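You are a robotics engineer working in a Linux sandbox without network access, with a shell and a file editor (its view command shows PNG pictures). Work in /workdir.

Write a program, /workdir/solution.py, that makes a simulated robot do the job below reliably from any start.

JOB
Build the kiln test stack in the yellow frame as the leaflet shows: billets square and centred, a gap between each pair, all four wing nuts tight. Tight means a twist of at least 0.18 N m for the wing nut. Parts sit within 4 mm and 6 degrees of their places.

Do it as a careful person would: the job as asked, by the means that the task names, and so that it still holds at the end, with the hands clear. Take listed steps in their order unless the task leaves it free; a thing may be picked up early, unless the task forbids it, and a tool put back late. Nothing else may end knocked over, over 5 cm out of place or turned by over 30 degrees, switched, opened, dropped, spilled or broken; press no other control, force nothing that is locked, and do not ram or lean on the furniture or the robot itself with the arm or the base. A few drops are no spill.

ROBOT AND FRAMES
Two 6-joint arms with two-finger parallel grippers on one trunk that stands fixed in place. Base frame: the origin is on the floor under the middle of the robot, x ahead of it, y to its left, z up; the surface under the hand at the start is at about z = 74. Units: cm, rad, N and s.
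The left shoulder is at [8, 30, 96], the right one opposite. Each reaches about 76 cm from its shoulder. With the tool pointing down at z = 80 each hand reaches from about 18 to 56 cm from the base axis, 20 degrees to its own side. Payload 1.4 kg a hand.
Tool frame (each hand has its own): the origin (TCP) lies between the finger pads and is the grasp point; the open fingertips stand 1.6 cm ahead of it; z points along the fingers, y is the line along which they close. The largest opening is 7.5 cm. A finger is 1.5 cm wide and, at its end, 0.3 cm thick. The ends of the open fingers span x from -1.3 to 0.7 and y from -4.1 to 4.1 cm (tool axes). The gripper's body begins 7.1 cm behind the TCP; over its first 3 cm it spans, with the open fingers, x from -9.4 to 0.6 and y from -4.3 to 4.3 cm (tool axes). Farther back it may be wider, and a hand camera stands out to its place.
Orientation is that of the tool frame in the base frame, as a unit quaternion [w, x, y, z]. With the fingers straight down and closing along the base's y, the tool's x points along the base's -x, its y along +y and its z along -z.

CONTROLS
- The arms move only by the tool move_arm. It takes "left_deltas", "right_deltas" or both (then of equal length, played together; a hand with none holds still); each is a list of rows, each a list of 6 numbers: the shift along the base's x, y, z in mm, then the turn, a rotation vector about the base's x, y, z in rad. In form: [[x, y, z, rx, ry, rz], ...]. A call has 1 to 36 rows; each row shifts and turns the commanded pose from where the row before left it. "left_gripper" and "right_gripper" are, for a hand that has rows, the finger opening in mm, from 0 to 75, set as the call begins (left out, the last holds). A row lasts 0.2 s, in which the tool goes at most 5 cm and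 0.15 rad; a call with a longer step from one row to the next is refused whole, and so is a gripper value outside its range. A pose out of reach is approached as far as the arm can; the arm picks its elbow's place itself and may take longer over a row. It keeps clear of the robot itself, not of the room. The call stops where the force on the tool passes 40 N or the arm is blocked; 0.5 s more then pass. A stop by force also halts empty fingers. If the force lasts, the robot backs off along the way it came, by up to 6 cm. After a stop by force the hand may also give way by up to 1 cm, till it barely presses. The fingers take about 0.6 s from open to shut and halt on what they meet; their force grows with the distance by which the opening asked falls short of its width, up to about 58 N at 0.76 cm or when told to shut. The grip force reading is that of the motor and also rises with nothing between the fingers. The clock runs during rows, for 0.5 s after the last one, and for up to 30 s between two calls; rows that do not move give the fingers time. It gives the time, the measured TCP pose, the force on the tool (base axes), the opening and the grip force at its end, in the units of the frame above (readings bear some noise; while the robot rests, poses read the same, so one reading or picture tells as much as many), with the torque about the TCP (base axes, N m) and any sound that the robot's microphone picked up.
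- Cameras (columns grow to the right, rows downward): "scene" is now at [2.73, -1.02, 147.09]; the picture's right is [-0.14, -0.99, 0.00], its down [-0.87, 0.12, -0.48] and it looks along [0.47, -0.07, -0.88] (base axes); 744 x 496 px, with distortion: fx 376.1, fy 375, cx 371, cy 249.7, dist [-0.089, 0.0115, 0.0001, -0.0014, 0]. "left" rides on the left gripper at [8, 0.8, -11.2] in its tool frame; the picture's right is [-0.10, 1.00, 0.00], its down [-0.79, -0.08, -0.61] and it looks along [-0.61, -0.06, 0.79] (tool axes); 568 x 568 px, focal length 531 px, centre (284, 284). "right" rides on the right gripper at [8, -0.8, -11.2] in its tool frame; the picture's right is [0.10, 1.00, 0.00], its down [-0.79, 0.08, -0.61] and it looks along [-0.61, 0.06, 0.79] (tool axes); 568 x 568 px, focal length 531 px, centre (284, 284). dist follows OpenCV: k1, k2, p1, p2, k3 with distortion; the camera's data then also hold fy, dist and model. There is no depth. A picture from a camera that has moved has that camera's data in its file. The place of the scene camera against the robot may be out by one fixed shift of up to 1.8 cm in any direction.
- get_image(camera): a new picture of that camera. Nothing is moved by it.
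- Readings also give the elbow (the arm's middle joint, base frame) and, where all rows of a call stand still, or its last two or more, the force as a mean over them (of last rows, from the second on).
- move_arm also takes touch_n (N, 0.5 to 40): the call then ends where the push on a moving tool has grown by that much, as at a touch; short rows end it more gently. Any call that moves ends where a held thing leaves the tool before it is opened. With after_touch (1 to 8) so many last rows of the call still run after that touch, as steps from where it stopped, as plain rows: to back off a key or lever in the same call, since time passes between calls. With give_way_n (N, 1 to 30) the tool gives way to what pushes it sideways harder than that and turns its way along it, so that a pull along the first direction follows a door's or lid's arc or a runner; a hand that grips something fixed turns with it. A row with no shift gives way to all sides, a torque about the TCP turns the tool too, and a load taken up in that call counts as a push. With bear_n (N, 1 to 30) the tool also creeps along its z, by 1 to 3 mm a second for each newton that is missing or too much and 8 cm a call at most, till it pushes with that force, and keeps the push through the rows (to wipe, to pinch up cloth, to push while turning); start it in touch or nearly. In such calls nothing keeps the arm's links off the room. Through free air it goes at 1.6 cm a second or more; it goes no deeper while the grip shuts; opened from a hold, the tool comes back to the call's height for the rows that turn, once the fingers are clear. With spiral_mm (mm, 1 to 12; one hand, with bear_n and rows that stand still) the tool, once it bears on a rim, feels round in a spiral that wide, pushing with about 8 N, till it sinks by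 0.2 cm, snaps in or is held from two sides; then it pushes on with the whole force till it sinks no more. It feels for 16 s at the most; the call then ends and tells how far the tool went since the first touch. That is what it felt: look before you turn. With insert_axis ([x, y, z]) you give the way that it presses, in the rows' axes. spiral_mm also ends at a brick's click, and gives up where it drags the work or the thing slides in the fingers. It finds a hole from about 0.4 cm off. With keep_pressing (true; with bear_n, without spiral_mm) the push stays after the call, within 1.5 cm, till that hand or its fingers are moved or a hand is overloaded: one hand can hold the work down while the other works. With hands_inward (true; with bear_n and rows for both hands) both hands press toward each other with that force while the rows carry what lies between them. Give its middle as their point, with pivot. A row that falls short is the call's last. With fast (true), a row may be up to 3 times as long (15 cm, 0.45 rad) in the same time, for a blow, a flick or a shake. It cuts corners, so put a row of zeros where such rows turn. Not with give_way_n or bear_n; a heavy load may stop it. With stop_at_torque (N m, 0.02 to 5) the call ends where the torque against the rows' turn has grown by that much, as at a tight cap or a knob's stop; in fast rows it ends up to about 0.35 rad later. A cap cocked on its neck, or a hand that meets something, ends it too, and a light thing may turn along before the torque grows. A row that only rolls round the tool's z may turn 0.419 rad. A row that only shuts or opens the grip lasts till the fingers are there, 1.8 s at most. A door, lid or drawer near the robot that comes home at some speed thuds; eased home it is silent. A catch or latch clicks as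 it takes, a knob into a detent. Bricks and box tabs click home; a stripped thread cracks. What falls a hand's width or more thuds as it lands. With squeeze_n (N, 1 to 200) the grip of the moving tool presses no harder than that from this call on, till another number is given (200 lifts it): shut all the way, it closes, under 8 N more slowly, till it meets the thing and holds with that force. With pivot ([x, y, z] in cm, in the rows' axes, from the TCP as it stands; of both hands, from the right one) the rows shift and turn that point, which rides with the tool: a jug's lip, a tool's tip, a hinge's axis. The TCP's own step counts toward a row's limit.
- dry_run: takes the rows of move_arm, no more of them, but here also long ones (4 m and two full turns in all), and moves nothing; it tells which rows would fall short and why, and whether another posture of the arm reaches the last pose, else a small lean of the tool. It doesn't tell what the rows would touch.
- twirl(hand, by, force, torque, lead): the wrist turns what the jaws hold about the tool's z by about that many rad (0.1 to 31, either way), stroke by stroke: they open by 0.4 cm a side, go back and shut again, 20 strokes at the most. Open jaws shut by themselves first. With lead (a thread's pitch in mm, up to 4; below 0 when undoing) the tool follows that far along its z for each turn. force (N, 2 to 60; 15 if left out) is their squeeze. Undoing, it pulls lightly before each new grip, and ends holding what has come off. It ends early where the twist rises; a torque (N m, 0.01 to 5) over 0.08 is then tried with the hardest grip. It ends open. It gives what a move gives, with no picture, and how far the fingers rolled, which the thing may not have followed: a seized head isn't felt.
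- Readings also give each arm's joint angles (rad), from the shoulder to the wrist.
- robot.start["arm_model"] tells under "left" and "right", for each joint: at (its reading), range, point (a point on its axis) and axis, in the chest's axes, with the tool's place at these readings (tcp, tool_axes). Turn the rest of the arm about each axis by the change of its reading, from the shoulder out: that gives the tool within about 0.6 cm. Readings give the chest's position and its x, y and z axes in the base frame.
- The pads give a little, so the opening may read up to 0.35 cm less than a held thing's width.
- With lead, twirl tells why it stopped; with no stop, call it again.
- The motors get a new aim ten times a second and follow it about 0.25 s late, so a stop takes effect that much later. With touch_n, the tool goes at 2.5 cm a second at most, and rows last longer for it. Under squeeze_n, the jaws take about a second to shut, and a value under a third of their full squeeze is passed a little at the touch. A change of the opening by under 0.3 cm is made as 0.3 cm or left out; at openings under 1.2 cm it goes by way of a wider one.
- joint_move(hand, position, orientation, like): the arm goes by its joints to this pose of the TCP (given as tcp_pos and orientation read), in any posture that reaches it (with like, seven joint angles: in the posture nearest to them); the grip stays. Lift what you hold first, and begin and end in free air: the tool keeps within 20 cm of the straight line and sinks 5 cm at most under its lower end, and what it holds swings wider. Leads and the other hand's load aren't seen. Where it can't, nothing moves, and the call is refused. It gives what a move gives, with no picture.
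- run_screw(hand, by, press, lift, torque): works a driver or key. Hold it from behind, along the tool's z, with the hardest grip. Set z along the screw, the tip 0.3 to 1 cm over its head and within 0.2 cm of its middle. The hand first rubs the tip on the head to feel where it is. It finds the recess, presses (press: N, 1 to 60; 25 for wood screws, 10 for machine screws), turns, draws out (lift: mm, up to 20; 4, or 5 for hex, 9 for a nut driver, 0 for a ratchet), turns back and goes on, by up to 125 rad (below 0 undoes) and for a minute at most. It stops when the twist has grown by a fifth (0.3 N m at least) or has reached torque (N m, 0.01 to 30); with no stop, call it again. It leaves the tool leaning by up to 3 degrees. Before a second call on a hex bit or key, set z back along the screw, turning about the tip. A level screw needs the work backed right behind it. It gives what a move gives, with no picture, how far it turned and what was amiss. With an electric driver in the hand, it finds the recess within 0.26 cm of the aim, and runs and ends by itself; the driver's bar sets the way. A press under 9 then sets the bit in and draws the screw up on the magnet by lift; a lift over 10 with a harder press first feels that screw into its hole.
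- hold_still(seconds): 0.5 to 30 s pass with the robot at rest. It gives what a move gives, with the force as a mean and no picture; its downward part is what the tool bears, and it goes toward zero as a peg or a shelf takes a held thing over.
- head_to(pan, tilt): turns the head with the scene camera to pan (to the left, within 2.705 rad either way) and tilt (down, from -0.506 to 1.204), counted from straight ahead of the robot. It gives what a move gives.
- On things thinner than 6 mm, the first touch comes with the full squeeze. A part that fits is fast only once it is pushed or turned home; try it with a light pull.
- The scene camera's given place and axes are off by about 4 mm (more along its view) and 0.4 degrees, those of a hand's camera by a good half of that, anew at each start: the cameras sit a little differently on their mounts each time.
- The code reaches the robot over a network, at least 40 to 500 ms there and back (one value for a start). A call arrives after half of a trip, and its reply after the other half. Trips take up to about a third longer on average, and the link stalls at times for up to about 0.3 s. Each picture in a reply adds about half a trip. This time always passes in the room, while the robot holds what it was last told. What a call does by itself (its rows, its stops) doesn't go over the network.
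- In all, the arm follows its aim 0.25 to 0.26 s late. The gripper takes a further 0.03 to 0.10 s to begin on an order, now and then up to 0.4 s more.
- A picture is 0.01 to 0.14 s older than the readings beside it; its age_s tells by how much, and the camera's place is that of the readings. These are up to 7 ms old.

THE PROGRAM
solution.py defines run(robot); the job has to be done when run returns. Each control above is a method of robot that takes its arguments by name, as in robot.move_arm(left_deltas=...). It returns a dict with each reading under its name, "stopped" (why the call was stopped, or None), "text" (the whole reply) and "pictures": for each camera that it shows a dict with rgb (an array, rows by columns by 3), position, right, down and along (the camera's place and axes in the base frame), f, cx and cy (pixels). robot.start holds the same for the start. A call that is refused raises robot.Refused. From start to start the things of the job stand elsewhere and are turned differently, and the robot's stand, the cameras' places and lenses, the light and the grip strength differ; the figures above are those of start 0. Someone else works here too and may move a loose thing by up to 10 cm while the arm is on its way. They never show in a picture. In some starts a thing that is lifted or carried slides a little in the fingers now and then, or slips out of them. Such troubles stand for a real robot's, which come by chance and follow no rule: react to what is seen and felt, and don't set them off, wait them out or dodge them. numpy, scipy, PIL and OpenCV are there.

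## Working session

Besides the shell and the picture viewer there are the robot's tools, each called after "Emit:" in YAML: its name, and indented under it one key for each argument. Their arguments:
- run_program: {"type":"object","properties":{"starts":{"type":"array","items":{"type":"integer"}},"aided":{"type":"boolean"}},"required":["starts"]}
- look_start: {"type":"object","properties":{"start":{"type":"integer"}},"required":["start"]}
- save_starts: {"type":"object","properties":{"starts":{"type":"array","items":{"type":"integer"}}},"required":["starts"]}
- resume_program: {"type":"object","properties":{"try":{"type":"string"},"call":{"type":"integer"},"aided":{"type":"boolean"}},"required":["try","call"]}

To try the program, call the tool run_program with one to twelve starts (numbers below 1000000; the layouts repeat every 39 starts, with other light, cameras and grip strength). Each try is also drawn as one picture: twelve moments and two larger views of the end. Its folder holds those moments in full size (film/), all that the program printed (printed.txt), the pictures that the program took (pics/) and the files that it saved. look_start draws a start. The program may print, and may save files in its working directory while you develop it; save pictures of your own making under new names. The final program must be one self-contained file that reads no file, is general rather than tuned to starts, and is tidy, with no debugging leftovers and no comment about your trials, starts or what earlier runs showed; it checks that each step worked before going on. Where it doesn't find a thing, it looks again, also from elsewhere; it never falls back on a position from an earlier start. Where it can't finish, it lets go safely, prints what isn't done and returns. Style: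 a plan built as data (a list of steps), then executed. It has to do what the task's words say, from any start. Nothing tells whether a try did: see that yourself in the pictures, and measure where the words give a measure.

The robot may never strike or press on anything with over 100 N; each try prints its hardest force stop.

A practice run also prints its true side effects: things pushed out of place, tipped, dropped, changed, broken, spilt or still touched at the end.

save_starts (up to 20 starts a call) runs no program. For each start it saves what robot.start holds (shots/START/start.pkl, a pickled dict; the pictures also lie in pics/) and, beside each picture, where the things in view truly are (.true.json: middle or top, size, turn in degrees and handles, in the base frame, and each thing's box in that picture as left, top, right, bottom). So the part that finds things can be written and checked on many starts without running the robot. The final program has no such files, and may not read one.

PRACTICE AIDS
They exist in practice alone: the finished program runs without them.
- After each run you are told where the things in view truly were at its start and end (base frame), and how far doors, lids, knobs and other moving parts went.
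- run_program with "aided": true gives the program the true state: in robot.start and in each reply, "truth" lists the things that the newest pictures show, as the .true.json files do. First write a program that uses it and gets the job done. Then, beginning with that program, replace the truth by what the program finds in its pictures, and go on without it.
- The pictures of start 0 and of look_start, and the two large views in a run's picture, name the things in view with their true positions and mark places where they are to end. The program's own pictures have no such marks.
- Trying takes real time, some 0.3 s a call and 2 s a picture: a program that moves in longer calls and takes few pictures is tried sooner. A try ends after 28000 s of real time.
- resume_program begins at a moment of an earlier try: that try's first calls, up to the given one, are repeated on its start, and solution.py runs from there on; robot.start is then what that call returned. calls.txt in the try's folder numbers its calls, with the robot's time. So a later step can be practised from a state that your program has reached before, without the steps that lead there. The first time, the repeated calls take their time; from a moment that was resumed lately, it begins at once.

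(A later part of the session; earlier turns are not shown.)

Emit:
run_program:
  starts: [283,301,284,285,286,287,288,289,290,291,292,293]

```text
start 283: the program ran to its end; ended at 2339 s after 1000 calls; force stops 0; side effects: none; picture: runs/054_start283/film.png
truly, at the start (base frame, cm): red-ended billet middle [25.9, 12.1, 75.5], turned 2.0 degrees; red-ended billet middle [29.8, -32.2, 75.5], turned -3.0 degrees; drilled sticker middle [43.0, 22.0, 74.8], turned 1.0 degrees; drilled sticker middle [44.4, -27.2, 74.8], turned 173.0 degrees; green-ended billet middle [28.5, -22.3, 75.2], turned -167.0 degrees; green-ended billet middle [27.4, 30.3, 75.2], turned -4.0 degrees; drilled sticker middle [49.9, 31.8, 74.8], turned 163.0 degrees; drilled sticker middle [53.9, -22.3, 74.8], turned -175.0 degrees; blue-ended billet middle [30.1, 22.2, 74.9], turned 3.0 degrees; blue-ended billet middle [28.5, -40.8, 74.9], turned 5.0 degrees; clamp bar middle [46.9, -5.4, 74.9], turned 2.0 degrees; clamp bar middle [54.3, 1.4, 74.9], turned -9.0 degrees; wing nut middle [25.4, 38.1, 75.1], turned 9.0 degrees; wing nut middle [26.3, 42.1, 75.1], turned -6.0 degrees; wing nut middle [20.1, -53.8, 74.8], turned 149.0 degrees; wing nut middle [37.3, -49.6, 74.8], turned 60.0 degrees
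truly, at the end (base frame, cm): red-ended billet middle [29.1, -5.3, 78.1], turned -90.0 degrees; red-ended billet middle [36.9, -5.1, 78.1], turned 90.0 degrees; drilled sticker middle [33.0, -12.1, 84.4], turned 90.0 degrees; drilled sticker middle [32.9, -12.0, 80.4], turned 90.0 degrees; green-ended billet middle [36.6, -4.9, 82.4], turned -90.0 degrees; green-ended billet middle [29.2, -5.0, 82.4], turned -90.0 degrees; drilled sticker middle [32.9, 2.1, 80.4], turned 90.0 degrees; drilled sticker middle [33.0, 1.9, 84.4], turned 90.0 degrees; blue-ended billet middle [36.7, -5.0, 86.1], turned -90.0 degrees; blue-ended billet middle [29.2, -5.0, 86.0], turned 90.0 degrees; clamp bar middle [33.0, 1.9, 87.8], turned 90.0 degrees; clamp bar middle [33.0, -12.1, 87.9], turned -90.0 degrees; wing nut middle [41.2, 2.0, 89.9], turned -128.0 degrees; wing nut middle [24.8, 2.0, 89.8], turned -38.0 degrees; wing nut middle [24.8, -12.0, 89.8], turned -162.0 degrees; wing nut middle [41.2, -12.0, 89.9], turned -130.0 degrees
thread on a sticker: the sticker slipped out of the fingers
thread on a sticker: the sticker isn't where it was
The stack is built and its four wing nuts are tight.

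start 301: the program ran to its end; ended at 1811 s after 836 calls; force stops 0; side effects: none; picture: runs/054_start301/film.png
truly, at the start (base frame, cm): red-ended billet middle [29.5, 12.1, 75.5], turned -1.0 degrees; red-ended billet middle [26.3, -32.5, 75.5], turned -1.0 degrees; drilled sticker middle [51.7, 29.3, 74.8], turned -178.0 degrees; drilled sticker middle [43.7, -32.8, 74.8], turned 0.0 degrees; green-ended billet middle [27.8, -24.8, 75.2], turned 1.0 degrees; green-ended billet middle [35.4, 30.5, 75.2], turned 0.0 degrees; drilled sticker middle [46.9, 46.4, 74.8], turned 178.0 degrees; drilled sticker middle [52.2, -25.5, 74.8], turned 25.0 degrees; blue-ended billet middle [31.0, 19.9, 74.9], turned 1.0 degrees; blue-ended billet middle [28.5, -40.5, 74.9], turned 3.0 degrees; clamp bar middle [46.4, -3.5, 74.9], turned 1.0 degrees; clamp bar middle [54.5, -4.0, 74.9], turned 12.0 degrees; wing nut middle [35.3, 41.6, 75.1], turned -3.0 degrees; wing nut middle [21.5, 40.8, 75.1], turned -11.0 degrees; wing nut middle [26.2, -46.7, 75.1], turned -15.0 degrees; wing nut middle [41.4, -51.6, 75.1], turned -12.0 degrees
truly, at the end (base frame, cm): red-ended billet middle [36.8, -5.0, 78.1], turned 90.0 degrees; red-ended billet middle [29.3, -5.1, 78.1], turned 90.0 degrees; drilled sticker middle [32.9, 1.9, 84.4], turned 90.0 degrees; drilled sticker middle [33.0, 1.9, 80.4], turned -90.0 degrees; green-ended billet middle [29.1, -5.1, 82.4], turned 90.0 degrees; green-ended billet middle [36.8, -4.9, 82.4], turned -90.0 degrees; drilled sticker middle [33.0, -12.1, 84.4], turned 90.0 degrees; drilled sticker middle [32.9, -12.1, 80.4], turned 90.0 degrees; blue-ended billet middle [36.9, -4.9, 86.1], turned -90.0 degrees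; blue-ended billet middle [29.3, -5.0, 86.0], turned 90.0 degrees; clamp bar middle [33.1, -12.1, 87.8], turned -90.0 degrees; clamp bar middle [33.1, 1.9, 87.9], turned 90.0 degrees; wing nut middle [41.2, 2.0, 89.9], turned -75.0 degrees; wing nut middle [24.8, 2.0, 89.8], turned -97.0 degrees; wing nut middle [41.2, -12.0, 89.9], turned 124.0 degrees; wing nut middle [24.8, -12.0, 89.8], turned -72.0 degrees
set on a wing nut: the arm was stopped on its way
set on a wing nut: the arm was stopped on its way
set on a wing nut: the arm was stopped on its way
The stack is built and its four wing nuts are tight.

start 284: the program ran to its end; ended at 2186 s after 1114 calls; force stops 0; side effects: none; picture: runs/054_start284/film.png
truly, at the start (base frame, cm): red-ended billet middle [36.8, 17.6, 75.5], turned 1.0 degrees; red-ended billet middle [35.1, -24.8, 75.5], turned -7.0 degrees; drilled sticker middle [54.6, 30.2, 74.8], turned 16.0 degrees; drilled sticker middle [52.2, -31.0, 74.8], turned 0.0 degrees; green-ended billet middle [38.8, -16.3, 75.2], turned -2.0 degrees; green-ended billet middle [38.3, 34.3, 75.2], turned -2.0 degrees; drilled sticker middle [63.5, 22.3, 74.8], turned -176.0 degrees; drilled sticker middle [61.1, -28.2, 74.8], turned -6.0 degrees; blue-ended billet middle [37.4, 26.4, 74.9], turned 5.0 degrees; blue-ended billet middle [36.3, -34.3, 74.9], turned 2.0 degrees; clamp bar middle [57.1, -3.7, 74.9], turned 0.0 degrees; clamp bar middle [62.2, -2.6, 74.9], turned -3.0 degrees; wing nut middle [33.5, 42.7, 75.1], turned -1.0 degrees; wing nut middle [49.6, 46.4, 75.1], turned 5.0 degrees; wing nut middle [55.1, -44.8, 75.1], turned -40.0 degrees
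truly, at the end (base frame, cm): red-ended billet middle [39.2, 0.1, 78.1], turned -90.0 degrees; drilled sticker middle [42.9, 7.0, 80.4], turned 90.0 degrees; drilled sticker middle [43.1, -7.0, 80.4], turned -90.0 degrees; green-ended billet middle [39.2, -0.1, 82.3], turned 90.0 degrees; green-ended billet middle [46.6, 0.0, 82.4], turned -90.0 degrees; drilled sticker middle [42.9, -7.0, 84.3], turned -90.0 degrees; drilled sticker middle [43.1, 7.0, 84.3], turned 90.0 degrees; blue-ended billet middle [46.9, 0.2, 86.0], turned -90.0 degrees; blue-ended billet middle [39.4, 0.0, 86.0], turned 90.0 degrees; clamp bar middle [43.1, 6.9, 87.8], turned -90.0 degrees; clamp bar middle [42.9, -7.1, 87.8], turned -90.0 degrees; wing nut middle [34.8, 7.0, 89.8], turned 6.0 degrees; wing nut middle [51.2, 7.0, 89.8], turned 164.0 degrees; wing nut middle [51.2, -7.0, 89.9], turned 116.0 degrees; wing nut middle [34.8, -7.0, 89.8], turned 150.0 degrees
thread on a sticker: the sticker slipped out of the fingers
The stack is built and its four wing nuts are tight.

start 285: the program ran to its end; ended at 2457 s after 1110 calls; force stops 0; side effects: none; picture: runs/054_start285/film.png
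truly, at the start (base frame, cm): red-ended billet middle [43.4, 12.4, 75.5], turned 1.0 degrees; red-ended billet middle [43.6, -31.4, 75.5], turned 9.0 degrees; drilled sticker middle [57.7, 32.0, 74.8], turned -1.0 degrees; drilled sticker middle [58.3, -36.9, 74.8], turned 7.0 degrees; green-ended billet middle [44.3, -21.8, 75.2], turned 2.0 degrees; green-ended billet middle [44.1, 30.7, 75.2], turned -7.0 degrees; drilled sticker middle [77.7, 27.6, 74.8], turned 32.0 degrees; drilled sticker middle [67.4, -26.1, 74.8], turned 3.0 degrees; blue-ended billet middle [41.1, 20.7, 74.9], turned -3.0 degrees; blue-ended billet middle [40.3, -40.7, 74.9], turned 2.0 degrees; clamp bar middle [61.7, 3.6, 74.9], turned 4.0 degrees; clamp bar middle [67.3, 2.4, 74.9], turned 3.0 degrees; wing nut middle [40.4, 37.3, 75.1], turned -3.0 degrees; wing nut middle [42.1, 42.2, 75.1], turned 11.0 degrees; wing nut middle [38.2, -49.7, 75.1], turned 29.0 degrees
truly, at the end (base frame, cm): red-ended billet middle [44.4, -5.1, 78.1], turned -90.0 degrees; drilled sticker middle [48.1, 2.0, 80.4], turned -90.0 degrees; drilled sticker middle [48.1, -12.0, 80.4], turned 90.0 degrees; green-ended billet middle [51.7, -5.1, 82.4], turned 90.0 degrees; green-ended billet middle [44.3, -4.9, 82.3], turned -90.0 degrees; drilled sticker middle [48.0, -12.1, 84.3], turned 90.0 degrees; drilled sticker middle [47.9, 2.0, 84.3], turned -89.0 degrees; blue-ended billet middle [44.3, -4.8, 86.0], turned -90.0 degrees; blue-ended billet middle [51.8, -5.0, 86.0], turned 90.0 degrees; clamp bar middle [47.9, 1.9, 87.8], turned 90.0 degrees; clamp bar middle [47.9, -12.1, 87.8], turned 90.0 degrees; wing nut middle [56.2, 2.0, 89.8], turned 174.0 degrees; wing nut middle [39.8, 2.0,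 89.8], turned -29.0 degrees; wing nut middle [56.2, -12.0, 89.9], turned 110.0 degrees; wing nut middle [39.8, -12.0, 89.8], turned -58.0 degrees
The stack is built and its four wing nuts are tight.

start 286: the program ran to its end; ended at 1977 s after 944 calls; force stops 0; side effects: none; picture: runs/054_start286/film.png
truly, at the start (base frame, cm): red-ended billet middle [34.4, 7.1, 75.5], turned 7.0 degrees; red-ended billet middle [34.9, -36.4, 75.5], turned 3.0 degrees; drilled sticker middle [45.8, 22.6, 74.8], turned 4.0 degrees; drilled sticker middle [60.1, -35.0, 74.8], turned -4.0 degrees; green-ended billet middle [31.1, -27.2, 75.2], turned 3.0 degrees; green-ended billet middle [32.0, 24.0, 75.2], turned -4.0 degrees; drilled sticker middle [56.2, 22.5, 74.8], turned -37.0 degrees; drilled sticker middle [53.6, -30.6, 74.8], turned -11.0 degrees; blue-ended billet middle [29.6, 16.3, 74.9], turned 2.0 degrees; blue-ended billet middle [33.5, -45.0, 74.9], turned 2.0 degrees; clamp bar middle [52.2, -8.3, 74.9], turned 6.0 degrees; clamp bar middle [59.3, -9.3, 74.9], turned -2.0 degrees; wing nut middle [27.7, 36.9, 74.8], turned 44.0 degrees; wing nut middle [33.6, 31.3, 74.8], turned -156.0 degrees; wing nut middle [34.1, -56.3, 74.8], turned -179.0 degrees; wing nut middle [41.6, -52.7, 74.8], turned -112.0 degrees
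truly, at the end (base frame, cm): red-ended billet middle [34.3, -9.8, 78.1], turned -90.0 degrees; red-ended billet middle [41.7, -10.2, 78.1], turned 90.0 degrees; drilled sticker middle [37.9, -3.0, 80.4], turned 90.0 degrees; drilled sticker middle [38.1, -17.1, 84.3], turned 90.0 degrees; green-ended billet middle [41.8, -10.0, 82.4], turned 90.0 degrees; green-ended billet middle [34.3, -9.8, 82.4], turned -90.0 degrees; drilled sticker middle [38.1, -3.0, 84.4], turned -90.0 degrees; drilled sticker middle [38.1, -16.9, 80.4], turned -90.0 degrees; blue-ended billet middle [34.3, -9.8, 86.0], turned -90.0 degrees; blue-ended billet middle [41.7, -10.0, 86.1], turned 90.0 degrees; clamp bar middle [38.0, -3.1, 87.8], turned -90.0 degrees; clamp bar middle [38.0, -17.0, 87.8], turned -90.0 degrees; wing nut middle [29.8, -3.0, 89.8], turned -173.0 degrees; wing nut middle [46.2, -3.0, 89.9], turned 127.0 degrees; wing nut middle [29.8, -17.0, 89.8], turned -36.0 degrees; wing nut middle [46.2, -17.0, 89.9], turned 109.0 degrees
The stack is built and its four wing nuts are tight.

start 287: the program ran to its end; ended at 2488 s after 1131 calls; force stops 0; side effects: none; picture: runs/054_start287/film.png
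truly, at the start (base frame, cm): red-ended billet middle [36.9, 8.5, 75.5], turned 1.0 degrees; red-ended billet middle [38.8, -36.3, 75.5], turned 4.0 degrees; drilled sticker middle [55.9, 17.5, 74.8], turned 3.0 degrees; drilled sticker middle [54.3, -41.7, 74.8], turned 14.0 degrees; green-ended billet middle [37.1, -27.4, 75.2], turned -9.0 degrees; green-ended billet middle [35.4, 25.1, 75.2], turned -8.0 degrees; drilled sticker middle [69.1, 27.3, 74.8], turned -27.0 degrees; drilled sticker middle [62.4, -39.5, 74.8], turned 9.0 degrees; blue-ended billet middle [35.3, 16.5, 74.9], turned 2.0 degrees; blue-ended billet middle [36.8, -46.4, 74.9], turned -3.0 degrees; clamp bar middle [56.7, -9.3, 74.9], turned 2.0 degrees; clamp bar middle [61.6, -9.2, 74.9], turned 179.0 degrees; wing nut middle [41.2, 39.2, 74.8], turned -95.0 degrees; wing nut middle [48.4, 34.4, 75.1], turned 17.0 degrees; wing nut middle [50.5, -58.1, 74.8], turned -61.0 degrees; wing nut middle [33.0, -54.6, 75.1], turned -20.0 degrees
truly, at the end (base frame, cm): red-ended billet middle [39.5, -10.0, 78.1], turned -90.0 degrees; red-ended billet middle [46.7, -10.1, 78.1], turned 90.0 degrees; drilled sticker middle [43.1, -17.0, 80.4], turned 90.0 degrees; drilled sticker middle [43.0, -3.1, 80.4], turned 90.0 degrees; green-ended billet middle [46.6, -10.2, 82.4], turned 90.0 degrees; green-ended billet middle [39.2, -10.0, 82.3], turned -90.0 degrees; drilled sticker middle [43.0, -17.1, 84.3], turned -90.0 degrees; drilled sticker middle [43.1, -3.1, 84.3], turned 90.0 degrees; blue-ended billet middle [39.4, -9.9, 86.0], turned -90.0 degrees; blue-ended billet middle [46.8, -10.2, 86.0], turned 90.0 degrees; clamp bar middle [43.0, -3.1, 87.8], turned -90.0 degrees; clamp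 bar middle [42.9, -17.1, 87.8], turned 90.0 degrees; wing nut middle [34.8, -3.0, 89.8], turned -66.0 degrees; wing nut middle [51.2, -3.0, 89.8], turned -25.0 degrees; wing nut middle [51.2, -17.0, 89.9], turned 105.0 degrees; wing nut middle [34.8, -17.0, 89.8], turned -68.0 degrees
lay a green billet: the green slipped out of the fingers
thread on a bar: the bar slipped out of the fingers
The stack is built and its four wing nuts are tight.

start 288: the program ran to its end; ended at 2474 s after 1265 calls; force stops 0; side effects: none; picture: runs/054_start288/film.png
truly, at the start (base frame, cm): red-ended billet middle [40.5, 2.7, 75.5], turned 4.0 degrees; red-ended billet middle [40.1, -42.4, 75.5], turned -1.0 degrees; drilled sticker middle [58.2, 14.0, 74.8], turned -7.0 degrees; drilled sticker middle [58.0, -41.0, 74.8], turned -1.0 degrees; green-ended billet middle [42.7, -34.0, 75.2], turned -4.0 degrees; green-ended billet middle [41.5, 20.3, 75.2], turned 10.0 degrees; drilled sticker middle [67.0, 13.4, 74.8], turned 5.0 degrees; drilled sticker middle [65.5, -36.7, 74.8], turned -167.0 degrees; blue-ended billet middle [43.7, 11.3, 74.9], turned 2.0 degrees; blue-ended billet middle [40.6, -50.1, 74.9], turned 1.0 degrees; clamp bar middle [64.6, -11.2, 74.9], turned 166.0 degrees; clamp bar middle [77.9, 16.3, 74.9], turned 163.0 degrees; wing nut middle [41.3, 31.1, 74.8], turned 169.0 degrees; wing nut middle [54.4, 28.7, 75.1], turned -33.0 degrees; wing nut middle [40.8, -58.9, 74.8], turned -171.0 degrees; wing nut middle [53.8, -51.3, 74.8], turned 92.0 degrees
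truly, at the end (base frame, cm): red-ended billet middle [44.2, -15.2, 78.1], turned 90.0 degrees; red-ended billet middle [51.7, -15.0, 78.1], turned 90.0 degrees; drilled sticker middle [48.1, -22.1, 84.3], turned 90.0 degrees; drilled sticker middle [48.1, -8.0, 80.4], turned 90.0 degrees; green-ended billet middle [51.8, -15.1, 82.4], turned 91.0 degrees; green-ended billet middle [44.4, -15.2, 82.4], turned 90.0 degrees; drilled sticker middle [48.0, -8.1, 84.4], turned 90.0 degrees; drilled sticker middle [48.0, -22.0, 80.4], turned -90.0 degrees; blue-ended billet middle [44.6, -14.9, 86.0], turned -90.0 degrees; blue-ended billet middle [51.8, -15.0, 86.1], turned 90.0 degrees; clamp bar middle [48.1, -22.0, 87.8], turned -90.0 degrees; clamp bar middle [48.1, -8.1, 87.8], turned 89.0 degrees; wing nut middle [39.8, -8.0, 89.8], turned -28.0 degrees; wing nut middle [56.2, -8.0, 89.9], turned -67.0 degrees; wing nut middle [56.2, -22.0, 89.9], turned -82.0 degrees; wing nut middle [39.8, -22.0, 89.8], turned 114.0 degrees
set on a wing nut: the fingers missed the nut
set on a wing nut: the fingers missed the nut
The stack is built and its four wing nuts are tight.

start 289: the program ran to its end; ended at 2605 s after 1332 calls; force stops 1, the hardest at 40 N; side effects: none; picture: runs/054_start289/film.png
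truly, at the start (base frame, cm): red-ended billet middle [38.3, 3.6, 75.5], turned 2.0 degrees; red-ended billet middle [31.2, -40.9, 75.5], turned -178.0 degrees; drilled sticker middle [62.5, 20.2, 74.8], turned -10.0 degrees; drilled sticker middle [66.6, -49.3, 74.8], turned -156.0 degrees; green-ended billet middle [33.3, -32.0, 75.2], turned -7.0 degrees; green-ended billet middle [33.9, 19.0, 75.2], turned 2.0 degrees; drilled sticker middle [53.7, 26.5, 74.8], turned 5.0 degrees; drilled sticker middle [51.3, -50.5, 74.8], turned 173.0 degrees; blue-ended billet middle [33.5, 11.5, 74.9], turned -2.0 degrees; blue-ended billet middle [34.5, -50.3, 74.9], turned -3.0 degrees; clamp bar middle [53.6, -12.6, 74.9], turned -2.0 degrees; clamp bar middle [57.7, -15.0, 74.9], turned 0.0 degrees; wing nut middle [22.8, 29.8, 75.1], turned -31.0 degrees; wing nut middle [39.0, 28.2, 74.8], turned 19.0 degrees; wing nut middle [26.1, -62.9, 74.8], turned -65.0 degrees; wing nut middle [32.3, -59.6, 74.8], turned 66.0 degrees
truly, at the end (base frame, cm): red-ended billet middle [41.7, -14.8, 78.1], turned -90.0 degrees; red-ended billet middle [34.3, -15.0, 78.1], turned -90.0 degrees; drilled sticker middle [38.1, -8.0, 84.4], turned 90.0 degrees; drilled sticker middle [38.1, -22.0, 84.4], turned -90.0 degrees; green-ended billet middle [41.7, -15.1, 82.4], turned 90.0 degrees; green-ended billet middle [34.3, -15.0, 82.4], turned -90.0 degrees; drilled sticker middle [38.0, -21.9, 80.4], turned -90.0 degrees; drilled sticker middle [38.0, -8.1, 80.4], turned -90.0 degrees; blue-ended billet middle [34.4, -14.9, 86.1], turned -90.0 degrees; blue-ended billet middle [41.7, -15.0, 86.1], turned 90.0 degrees; clamp bar middle [41.7, -32.2, 75.1], turned 82.0 degrees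; clamp bar middle [37.9, -7.9, 87.9], turned -90.0 degrees; wing nut middle [22.8, 29.8, 75.1], turned -31.0 degrees; wing nut middle [39.0, 28.2, 74.8], turned 19.0 degrees; wing nut middle [26.1, -62.9, 74.8], turned -65.0 degrees; wing nut middle [32.3, -59.6, 74.8], turned 66.0 degrees
thread on a bar: the bar slipped out of the fingers
thread on a bar: the fallen bar can't be taken as it lies
thread on a bar: the fingers missed the bar
thread on a bar: the bar's holes don't find the rods
thread on a bar: the bar isn't where it was
thread on a bar: the bar isn't where it was
thread on a bar: the bar isn't where it was
thread on a bar: the bar's holes don't find the rods
thread on a bar: the bar slipped out of the fingers
thread on a bar: the fingers missed the bar
thread on a bar: the bar isn't where it was
thread on a bar: the bar isn't where it was
thread on a bar: the bar's holes don't find the rods
thread on a bar: the bar slipped out of the fingers
Not done: thread on a bar, and the 13 steps after it.

start 290: the program ran to its end; ended at 2274 s after 911 calls; force stops 0; side effects: none; picture: runs/054_start290/film.png
truly, at the start (base frame, cm): red-ended billet middle [26.9, 2.2, 75.5], turned 3.0 degrees; red-ended billet middle [28.5, -41.5, 75.5], turned -2.0 degrees; drilled sticker middle [45.4, 15.2, 74.8], turned -10.0 degrees; drilled sticker middle [45.2, -42.9, 74.8], turned 0.0 degrees; green-ended billet middle [28.7, -32.6, 75.2], turned -7.0 degrees; green-ended billet middle [28.5, 20.0, 75.2], turned -1.0 degrees; drilled sticker middle [53.8, 15.6, 74.8], turned 1.0 degrees; drilled sticker middle [58.8, -47.8, 74.8], turned 39.0 degrees; blue-ended billet middle [27.7, 11.4, 74.9], turned -6.0 degrees; blue-ended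 billet middle [26.8, -49.6, 74.9], turned 1.0 degrees; clamp bar middle [46.4, -15.0, 74.9], turned 1.0 degrees; clamp bar middle [53.1, -19.6, 74.9], turned -4.0 degrees; wing nut middle [28.8, 30.2, 74.8], turned -54.0 degrees; wing nut middle [35.0, 32.6, 75.1], turned 13.0 degrees; wing nut middle [31.4, -62.3, 75.1], turned -8.0 degrees; wing nut middle [28.3, -57.9, 74.8], turned -163.0 degrees
truly, at the end (base frame, cm): red-ended billet middle [29.4, -14.8, 78.1], turned -90.0 degrees; red-ended billet middle [36.7, -15.0, 78.1], turned 90.0 degrees; drilled sticker middle [33.0, -8.1, 84.4], turned 90.0 degrees; drilled sticker middle [33.1, -22.0, 84.3], turned 90.0 degrees; green-ended billet middle [29.2, -15.0, 82.4], turned 90.0 degrees; green-ended billet middle [36.6, -14.9, 82.4], turned -90.0 degrees; drilled sticker middle [32.9, -8.0, 80.4], turned 90.0 degrees; drilled sticker middle [33.0, -22.1, 80.4], turned 90.0 degrees; blue-ended billet middle [29.3, -15.1, 86.0], turned -90.0 degrees; blue-ended billet middle [36.8, -15.0, 86.1], turned 90.0 degrees; clamp bar middle [33.0, -22.1, 87.8], turned -90.0 degrees; clamp bar middle [33.0, -8.1, 87.9], turned -90.0 degrees; wing nut middle [41.2, -8.0, 89.9], turned -52.0 degrees; wing nut middle [24.8, -8.0, 89.9], turned 142.0 degrees; wing nut middle [24.8, -22.0, 89.8], turned -89.0 degrees; wing nut middle [41.2, -22.0, 89.9], turned 102.0 degrees
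lay a green billet: the green isn't where it was
lay a blue billet: the blue slipped out of the fingers
The stack is built and its four wing nuts are tight.

start 291: the program ran to its end; ended at 2007 s after 984 calls; force stops 0; side effects: none; picture: runs/054_start291/film.png
truly, at the start (base frame, cm): red-ended billet middle [32.7, 17.9, 75.5], turned 1.0 degrees; red-ended billet middle [34.7, -26.4, 75.5], turned -2.0 degrees; drilled sticker middle [47.8, 24.8, 74.8], turned -2.0 degrees; drilled sticker middle [49.0, -30.0, 74.8], turned -5.0 degrees; green-ended billet middle [34.8, -16.3, 75.2], turned 1.0 degrees; green-ended billet middle [31.8, 35.1, 75.2], turned 1.0 degrees; drilled sticker middle [58.0, 48.8, 74.8], turned 147.0 degrees; drilled sticker middle [63.3, -30.9, 74.8], turned 164.0 degrees; blue-ended billet middle [31.7, 25.5, 74.9], turned -2.0 degrees; blue-ended billet middle [30.1, -36.3, 74.9], turned -5.0 degrees; clamp bar middle [54.5, -4.2, 74.9], turned 1.0 degrees; clamp bar middle [55.6, 25.1, 74.9], turned 160.0 degrees; wing nut middle [23.7, 44.8, 74.8], turned -115.0 degrees; wing nut middle [47.2, 44.8, 75.1], turned -39.0 degrees; wing nut middle [23.8, -45.5, 75.1], turned 5.0 degrees; wing nut middle [45.1, -45.3, 75.1], turned 6.0 degrees
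truly, at the end (base frame, cm): red-ended billet middle [34.3, -0.1, 78.1], turned -90.0 degrees; red-ended billet middle [41.6, 0.1, 78.1], turned 90.0 degrees; drilled sticker middle [37.9, 7.1, 80.4], turned -90.0 degrees; drilled sticker middle [38.1, 7.0, 84.4], turned -90.0 degrees; green-ended billet middle [41.7, -0.1, 82.4], turned 90.0 degrees; green-ended billet middle [34.4, -0.1, 82.4], turned -90.0 degrees; drilled sticker middle [38.0, -7.1, 80.4], turned 90.0 degrees; drilled sticker middle [38.1, -7.0, 84.3], turned 90.0 degrees; blue-ended billet middle [34.3, 0.0, 86.0], turned -91.0 degrees; blue-ended billet middle [41.7, -0.1, 86.1], turned 89.0 degrees; clamp bar middle [38.1, 7.0, 87.9], turned -90.0 degrees; clamp bar middle [37.9, -7.1, 87.8], turned 90.0 degrees; wing nut middle [29.8, 7.0, 89.8], turned -103.0 degrees; wing nut middle [46.2, 7.0, 89.9], turned -88.0 degrees; wing nut middle [29.8, -7.0, 89.8], turned -25.0 degrees; wing nut middle [46.2, -7.0, 89.9], turned 121.0 degrees
The stack is built and its four wing nuts are tight.

start 292: the program ran to its end; ended at 1921 s after 953 calls; force stops 0; side effects: none; picture: runs/054_start292/film.png
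truly, at the start (base frame, cm): red-ended billet middle [37.3, 7.1, 75.5], turned -1.0 degrees; red-ended billet middle [31.1, -36.0, 75.5], turned -1.0 degrees; drilled sticker middle [55.5, 34.7, 74.8], turned 85.0 degrees; drilled sticker middle [48.5, -40.0, 74.8], turned 5.0 degrees; green-ended billet middle [32.4, -27.2, 75.2], turned -8.0 degrees; green-ended billet middle [32.2, 26.4, 75.2], turned 5.0 degrees; drilled sticker middle [58.7, 19.0, 74.8], turned 19.0 degrees; drilled sticker middle [46.7, -66.4, 74.8], turned 77.0 degrees; blue-ended billet middle [33.2, 18.4, 74.9], turned -1.0 degrees; blue-ended billet middle [30.7, -46.3, 74.9], turned -7.0 degrees; clamp bar middle [53.1, -12.2, 74.9], turned -3.0 degrees; clamp bar middle [57.7, -10.3, 74.9], turned 1.0 degrees; wing nut middle [28.2, 33.8, 75.1], turned -2.0 degrees; wing nut middle [48.4, 29.7, 75.1], turned -21.0 degrees; wing nut middle [40.6, -57.7, 74.8], turned -143.0 degrees; wing nut middle [34.3, -57.3, 74.8], turned 170.0 degrees
truly, at the end (base frame, cm): red-ended billet middle [41.8, -10.0, 78.1], turned -90.0 degrees; red-ended billet middle [34.3, -10.1, 78.1], turned 90.0 degrees; drilled sticker middle [37.9, -17.1, 84.4], turned 90.0 degrees; drilled sticker middle [37.9, -17.1, 80.4], turned 90.0 degrees; green-ended billet middle [41.8, -9.9, 82.4], turned 89.0 degrees; green-ended billet middle [34.2, -10.1, 82.4], turned -90.0 degrees; drilled sticker middle [38.0, -3.1, 84.3], turned 90.0 degrees; drilled sticker middle [38.1, -3.1, 80.4], turned 90.0 degrees; blue-ended billet middle [34.4, -10.1, 86.0], turned -90.0 degrees; blue-ended billet middle [41.8, -9.8, 86.1], turned 90.0 degrees; clamp bar middle [38.0, -17.0, 87.9], turned -90.0 degrees; clamp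 bar middle [37.9, -3.1, 87.8], turned -90.0 degrees; wing nut middle [29.8, -3.0, 89.8], turned -91.0 degrees; wing nut middle [46.2, -3.0, 89.9], turned -107.0 degrees; wing nut middle [46.2, -17.0, 89.9], turned -76.0 degrees; wing nut middle [29.8, -17.0, 89.8], turned -72.0 degrees
The stack is built and its four wing nuts are tight.

start 293: the program ran to its end; ended at 2519 s after 1173 calls; force stops 0; side effects: none; picture: runs/054_start293/film.png
truly, at the start (base frame, cm): red-ended billet middle [43.4, 7.6, 75.5], turned 3.0 degrees; red-ended billet middle [40.1, -33.8, 75.5], turned 4.0 degrees; drilled sticker middle [60.5, 23.8, 74.8], turned 11.0 degrees; drilled sticker middle [58.1, -40.8, 74.8], turned 0.0 degrees; green-ended billet middle [42.1, -25.4, 75.2], turned 179.0 degrees; green-ended billet middle [39.8, 24.3, 75.2], turned 1.0 degrees; drilled sticker middle [70.7, 29.7, 74.8], turned 174.0 degrees; drilled sticker middle [71.1, -21.0, 74.8], turned -5.0 degrees; blue-ended billet middle [45.0, 16.4, 74.9], turned 3.0 degrees; blue-ended billet middle [40.2, -42.4, 74.9], turned 3.0 degrees; clamp bar middle [66.5, 2.8, 74.9], turned -146.0 degrees; clamp bar middle [64.2, -27.1, 74.9], turned -167.0 degrees; wing nut middle [33.1, 30.0, 75.1], turned -21.0 degrees; wing nut middle [52.4, 33.7, 75.1], turned -40.0 degrees; wing nut middle [33.5, -49.9, 74.8], turned 134.0 degrees; wing nut middle [42.9, -54.2, 75.1], turned -7.0 degrees
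truly, at the end (base frame, cm): red-ended billet middle [44.3, -10.1, 78.1], turned -90.0 degrees; red-ended billet middle [51.5, -9.9, 78.1], turned 90.0 degrees; drilled sticker middle [47.9, -17.1, 80.4], turned 90.0 degrees; drilled sticker middle [48.1, -3.0, 80.4], turned 90.0 degrees; green-ended billet middle [51.7, -10.2, 82.4], turned -90.0 degrees; green-ended billet middle [44.5, -10.0, 82.3], turned -90.0 degrees; drilled sticker middle [48.0, -3.1, 84.3], turned 90.0 degrees; drilled sticker middle [48.1, -17.1, 84.3], turned 90.0 degrees; blue-ended billet middle [44.4, -10.1, 86.0], turned -90.0 degrees; blue-ended billet middle [51.6, -10.1, 86.0], turned 90.0 degrees; clamp bar middle [48.0, -3.1, 87.8], turned -90.0 degrees; clamp bar middle [48.0, -17.1, 87.8], turned 90.0 degrees; wing nut middle [39.8, -3.0, 89.8], turned -42.0 degrees; wing nut middle [56.2, -3.0, 89.9], turned -123.0 degrees; wing nut middle [39.8, -17.0, 89.8], turned -69.0 degrees; wing nut middle [56.2, -17.0, 89.9], turned 105.0 degrees
run down a wing nut: the fingers don't sit square on the wing nut
The stack is built and its four wing nuts are tight.
```

```bash
cd /workdir; cmp solution.py dev/final_v2.py && echo "solution.py is the version just run"; ls -la --time-style=full-iso runs | grep 054 | awk '{print $7,$9}'; grep -n -i -E "force|stop" runs/054_start289/calls.txt | head; tail -3 runs/054_start289/calls.txt; ls runs/054_start289/pics | grep scene.png | sort -n | tr '\n' ' '
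```

```text
solution.py is the version just run
05:55:15.054769369 002_start1
03:12:06.694887563 054_start283
03:08:56.466879539 054_start284
03:18:24.526903499 054_start285
03:00:20.422857773 054_start286
03:16:30.886898706 054_start287
03:16:03.950897570 054_start288
03:17:07.274900241 054_start289
03:09:50.250881808 054_start290
03:03:49.926866610 054_start291
03:00:56.254859285 054_start292
03:19:54.298907285 054_start293
02:57:08.818849692 054_start301
1330 2598.1 s move_arm
1331 2600.3 s move_arm
1332 2605.3 s move_arm
000_scene.png 004_scene.png 094_scene.png 222_scene.png 231_scene.png 264_scene.png 346_scene.png 385_scene.png 406_scene.png 424_scene.png 445_scene.png 447_scene.png 449_scene.png 459_scene.png 461_scene.png 463_scene.png 483_scene.png 501_scene.png 503_scene.png 505_scene.png 518_scene.png 540_scene.png 562_scene.png 579_scene.png 597_scene.png 717_scene.png 734_scene.png 751_scene.png 772_scene.png 782_scene.png 795_scene.png 809_scene.png 826_scene.png 846_scene.png 863_scene.png 890_scene.png 1023_scene.png 1037_scene.png 1052_scene.png 1069_scene.png 1083_scene.png 1100_scene.png 1118_scene.png 1132_scene.png 1151_scene.png 1168_scene.png 1170_scene.png 1172_scene.png 1190_scene.png 1216_scene.png 1366_scene.png 1368_scene.png 1370_scene.png 
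```

View /workdir/runs/054_start289/film.png

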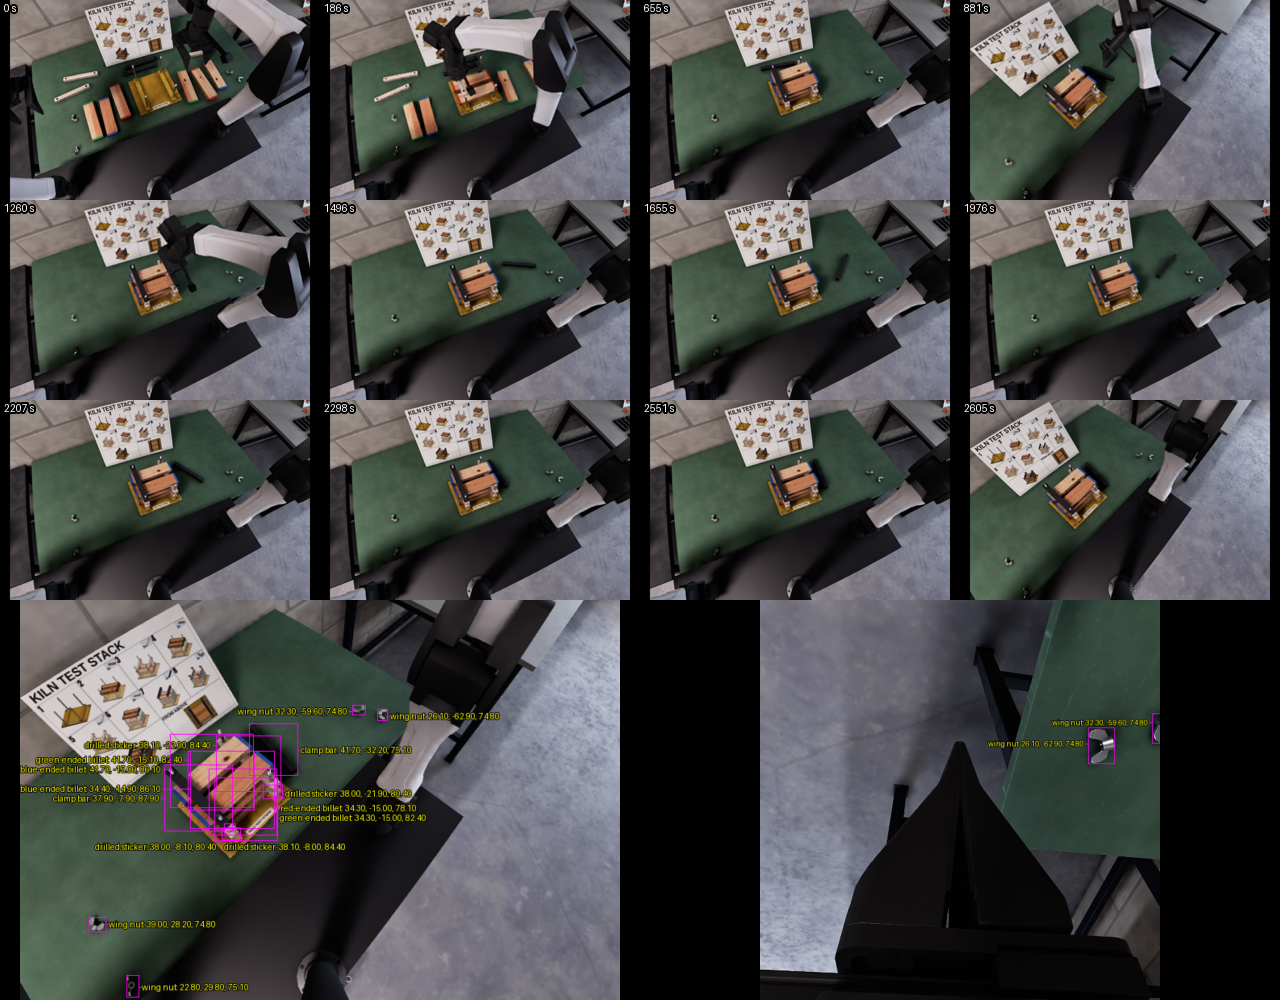

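```bash
cd /workdir && cmp solution.py dev/final_v2.py && echo "same as v2" && python -m py_compile solution.py && wc -l solution.py && grep -nE "open\(|truth|pickle|imread|imwrite|np\.load|np\.save|json" solution.py; ls -d */ | head -30
```

```text
same as v2
2744 solution.py
__pycache__/
dev/
pics/
runs/
shots/
src/
src_bak1/
src_bak10/
src_bak2/
src_bak3/
src_bak4/
src_bak5/
src_bak6/
src_bak7/
src_bak8/
src_bak9/
start0/
```

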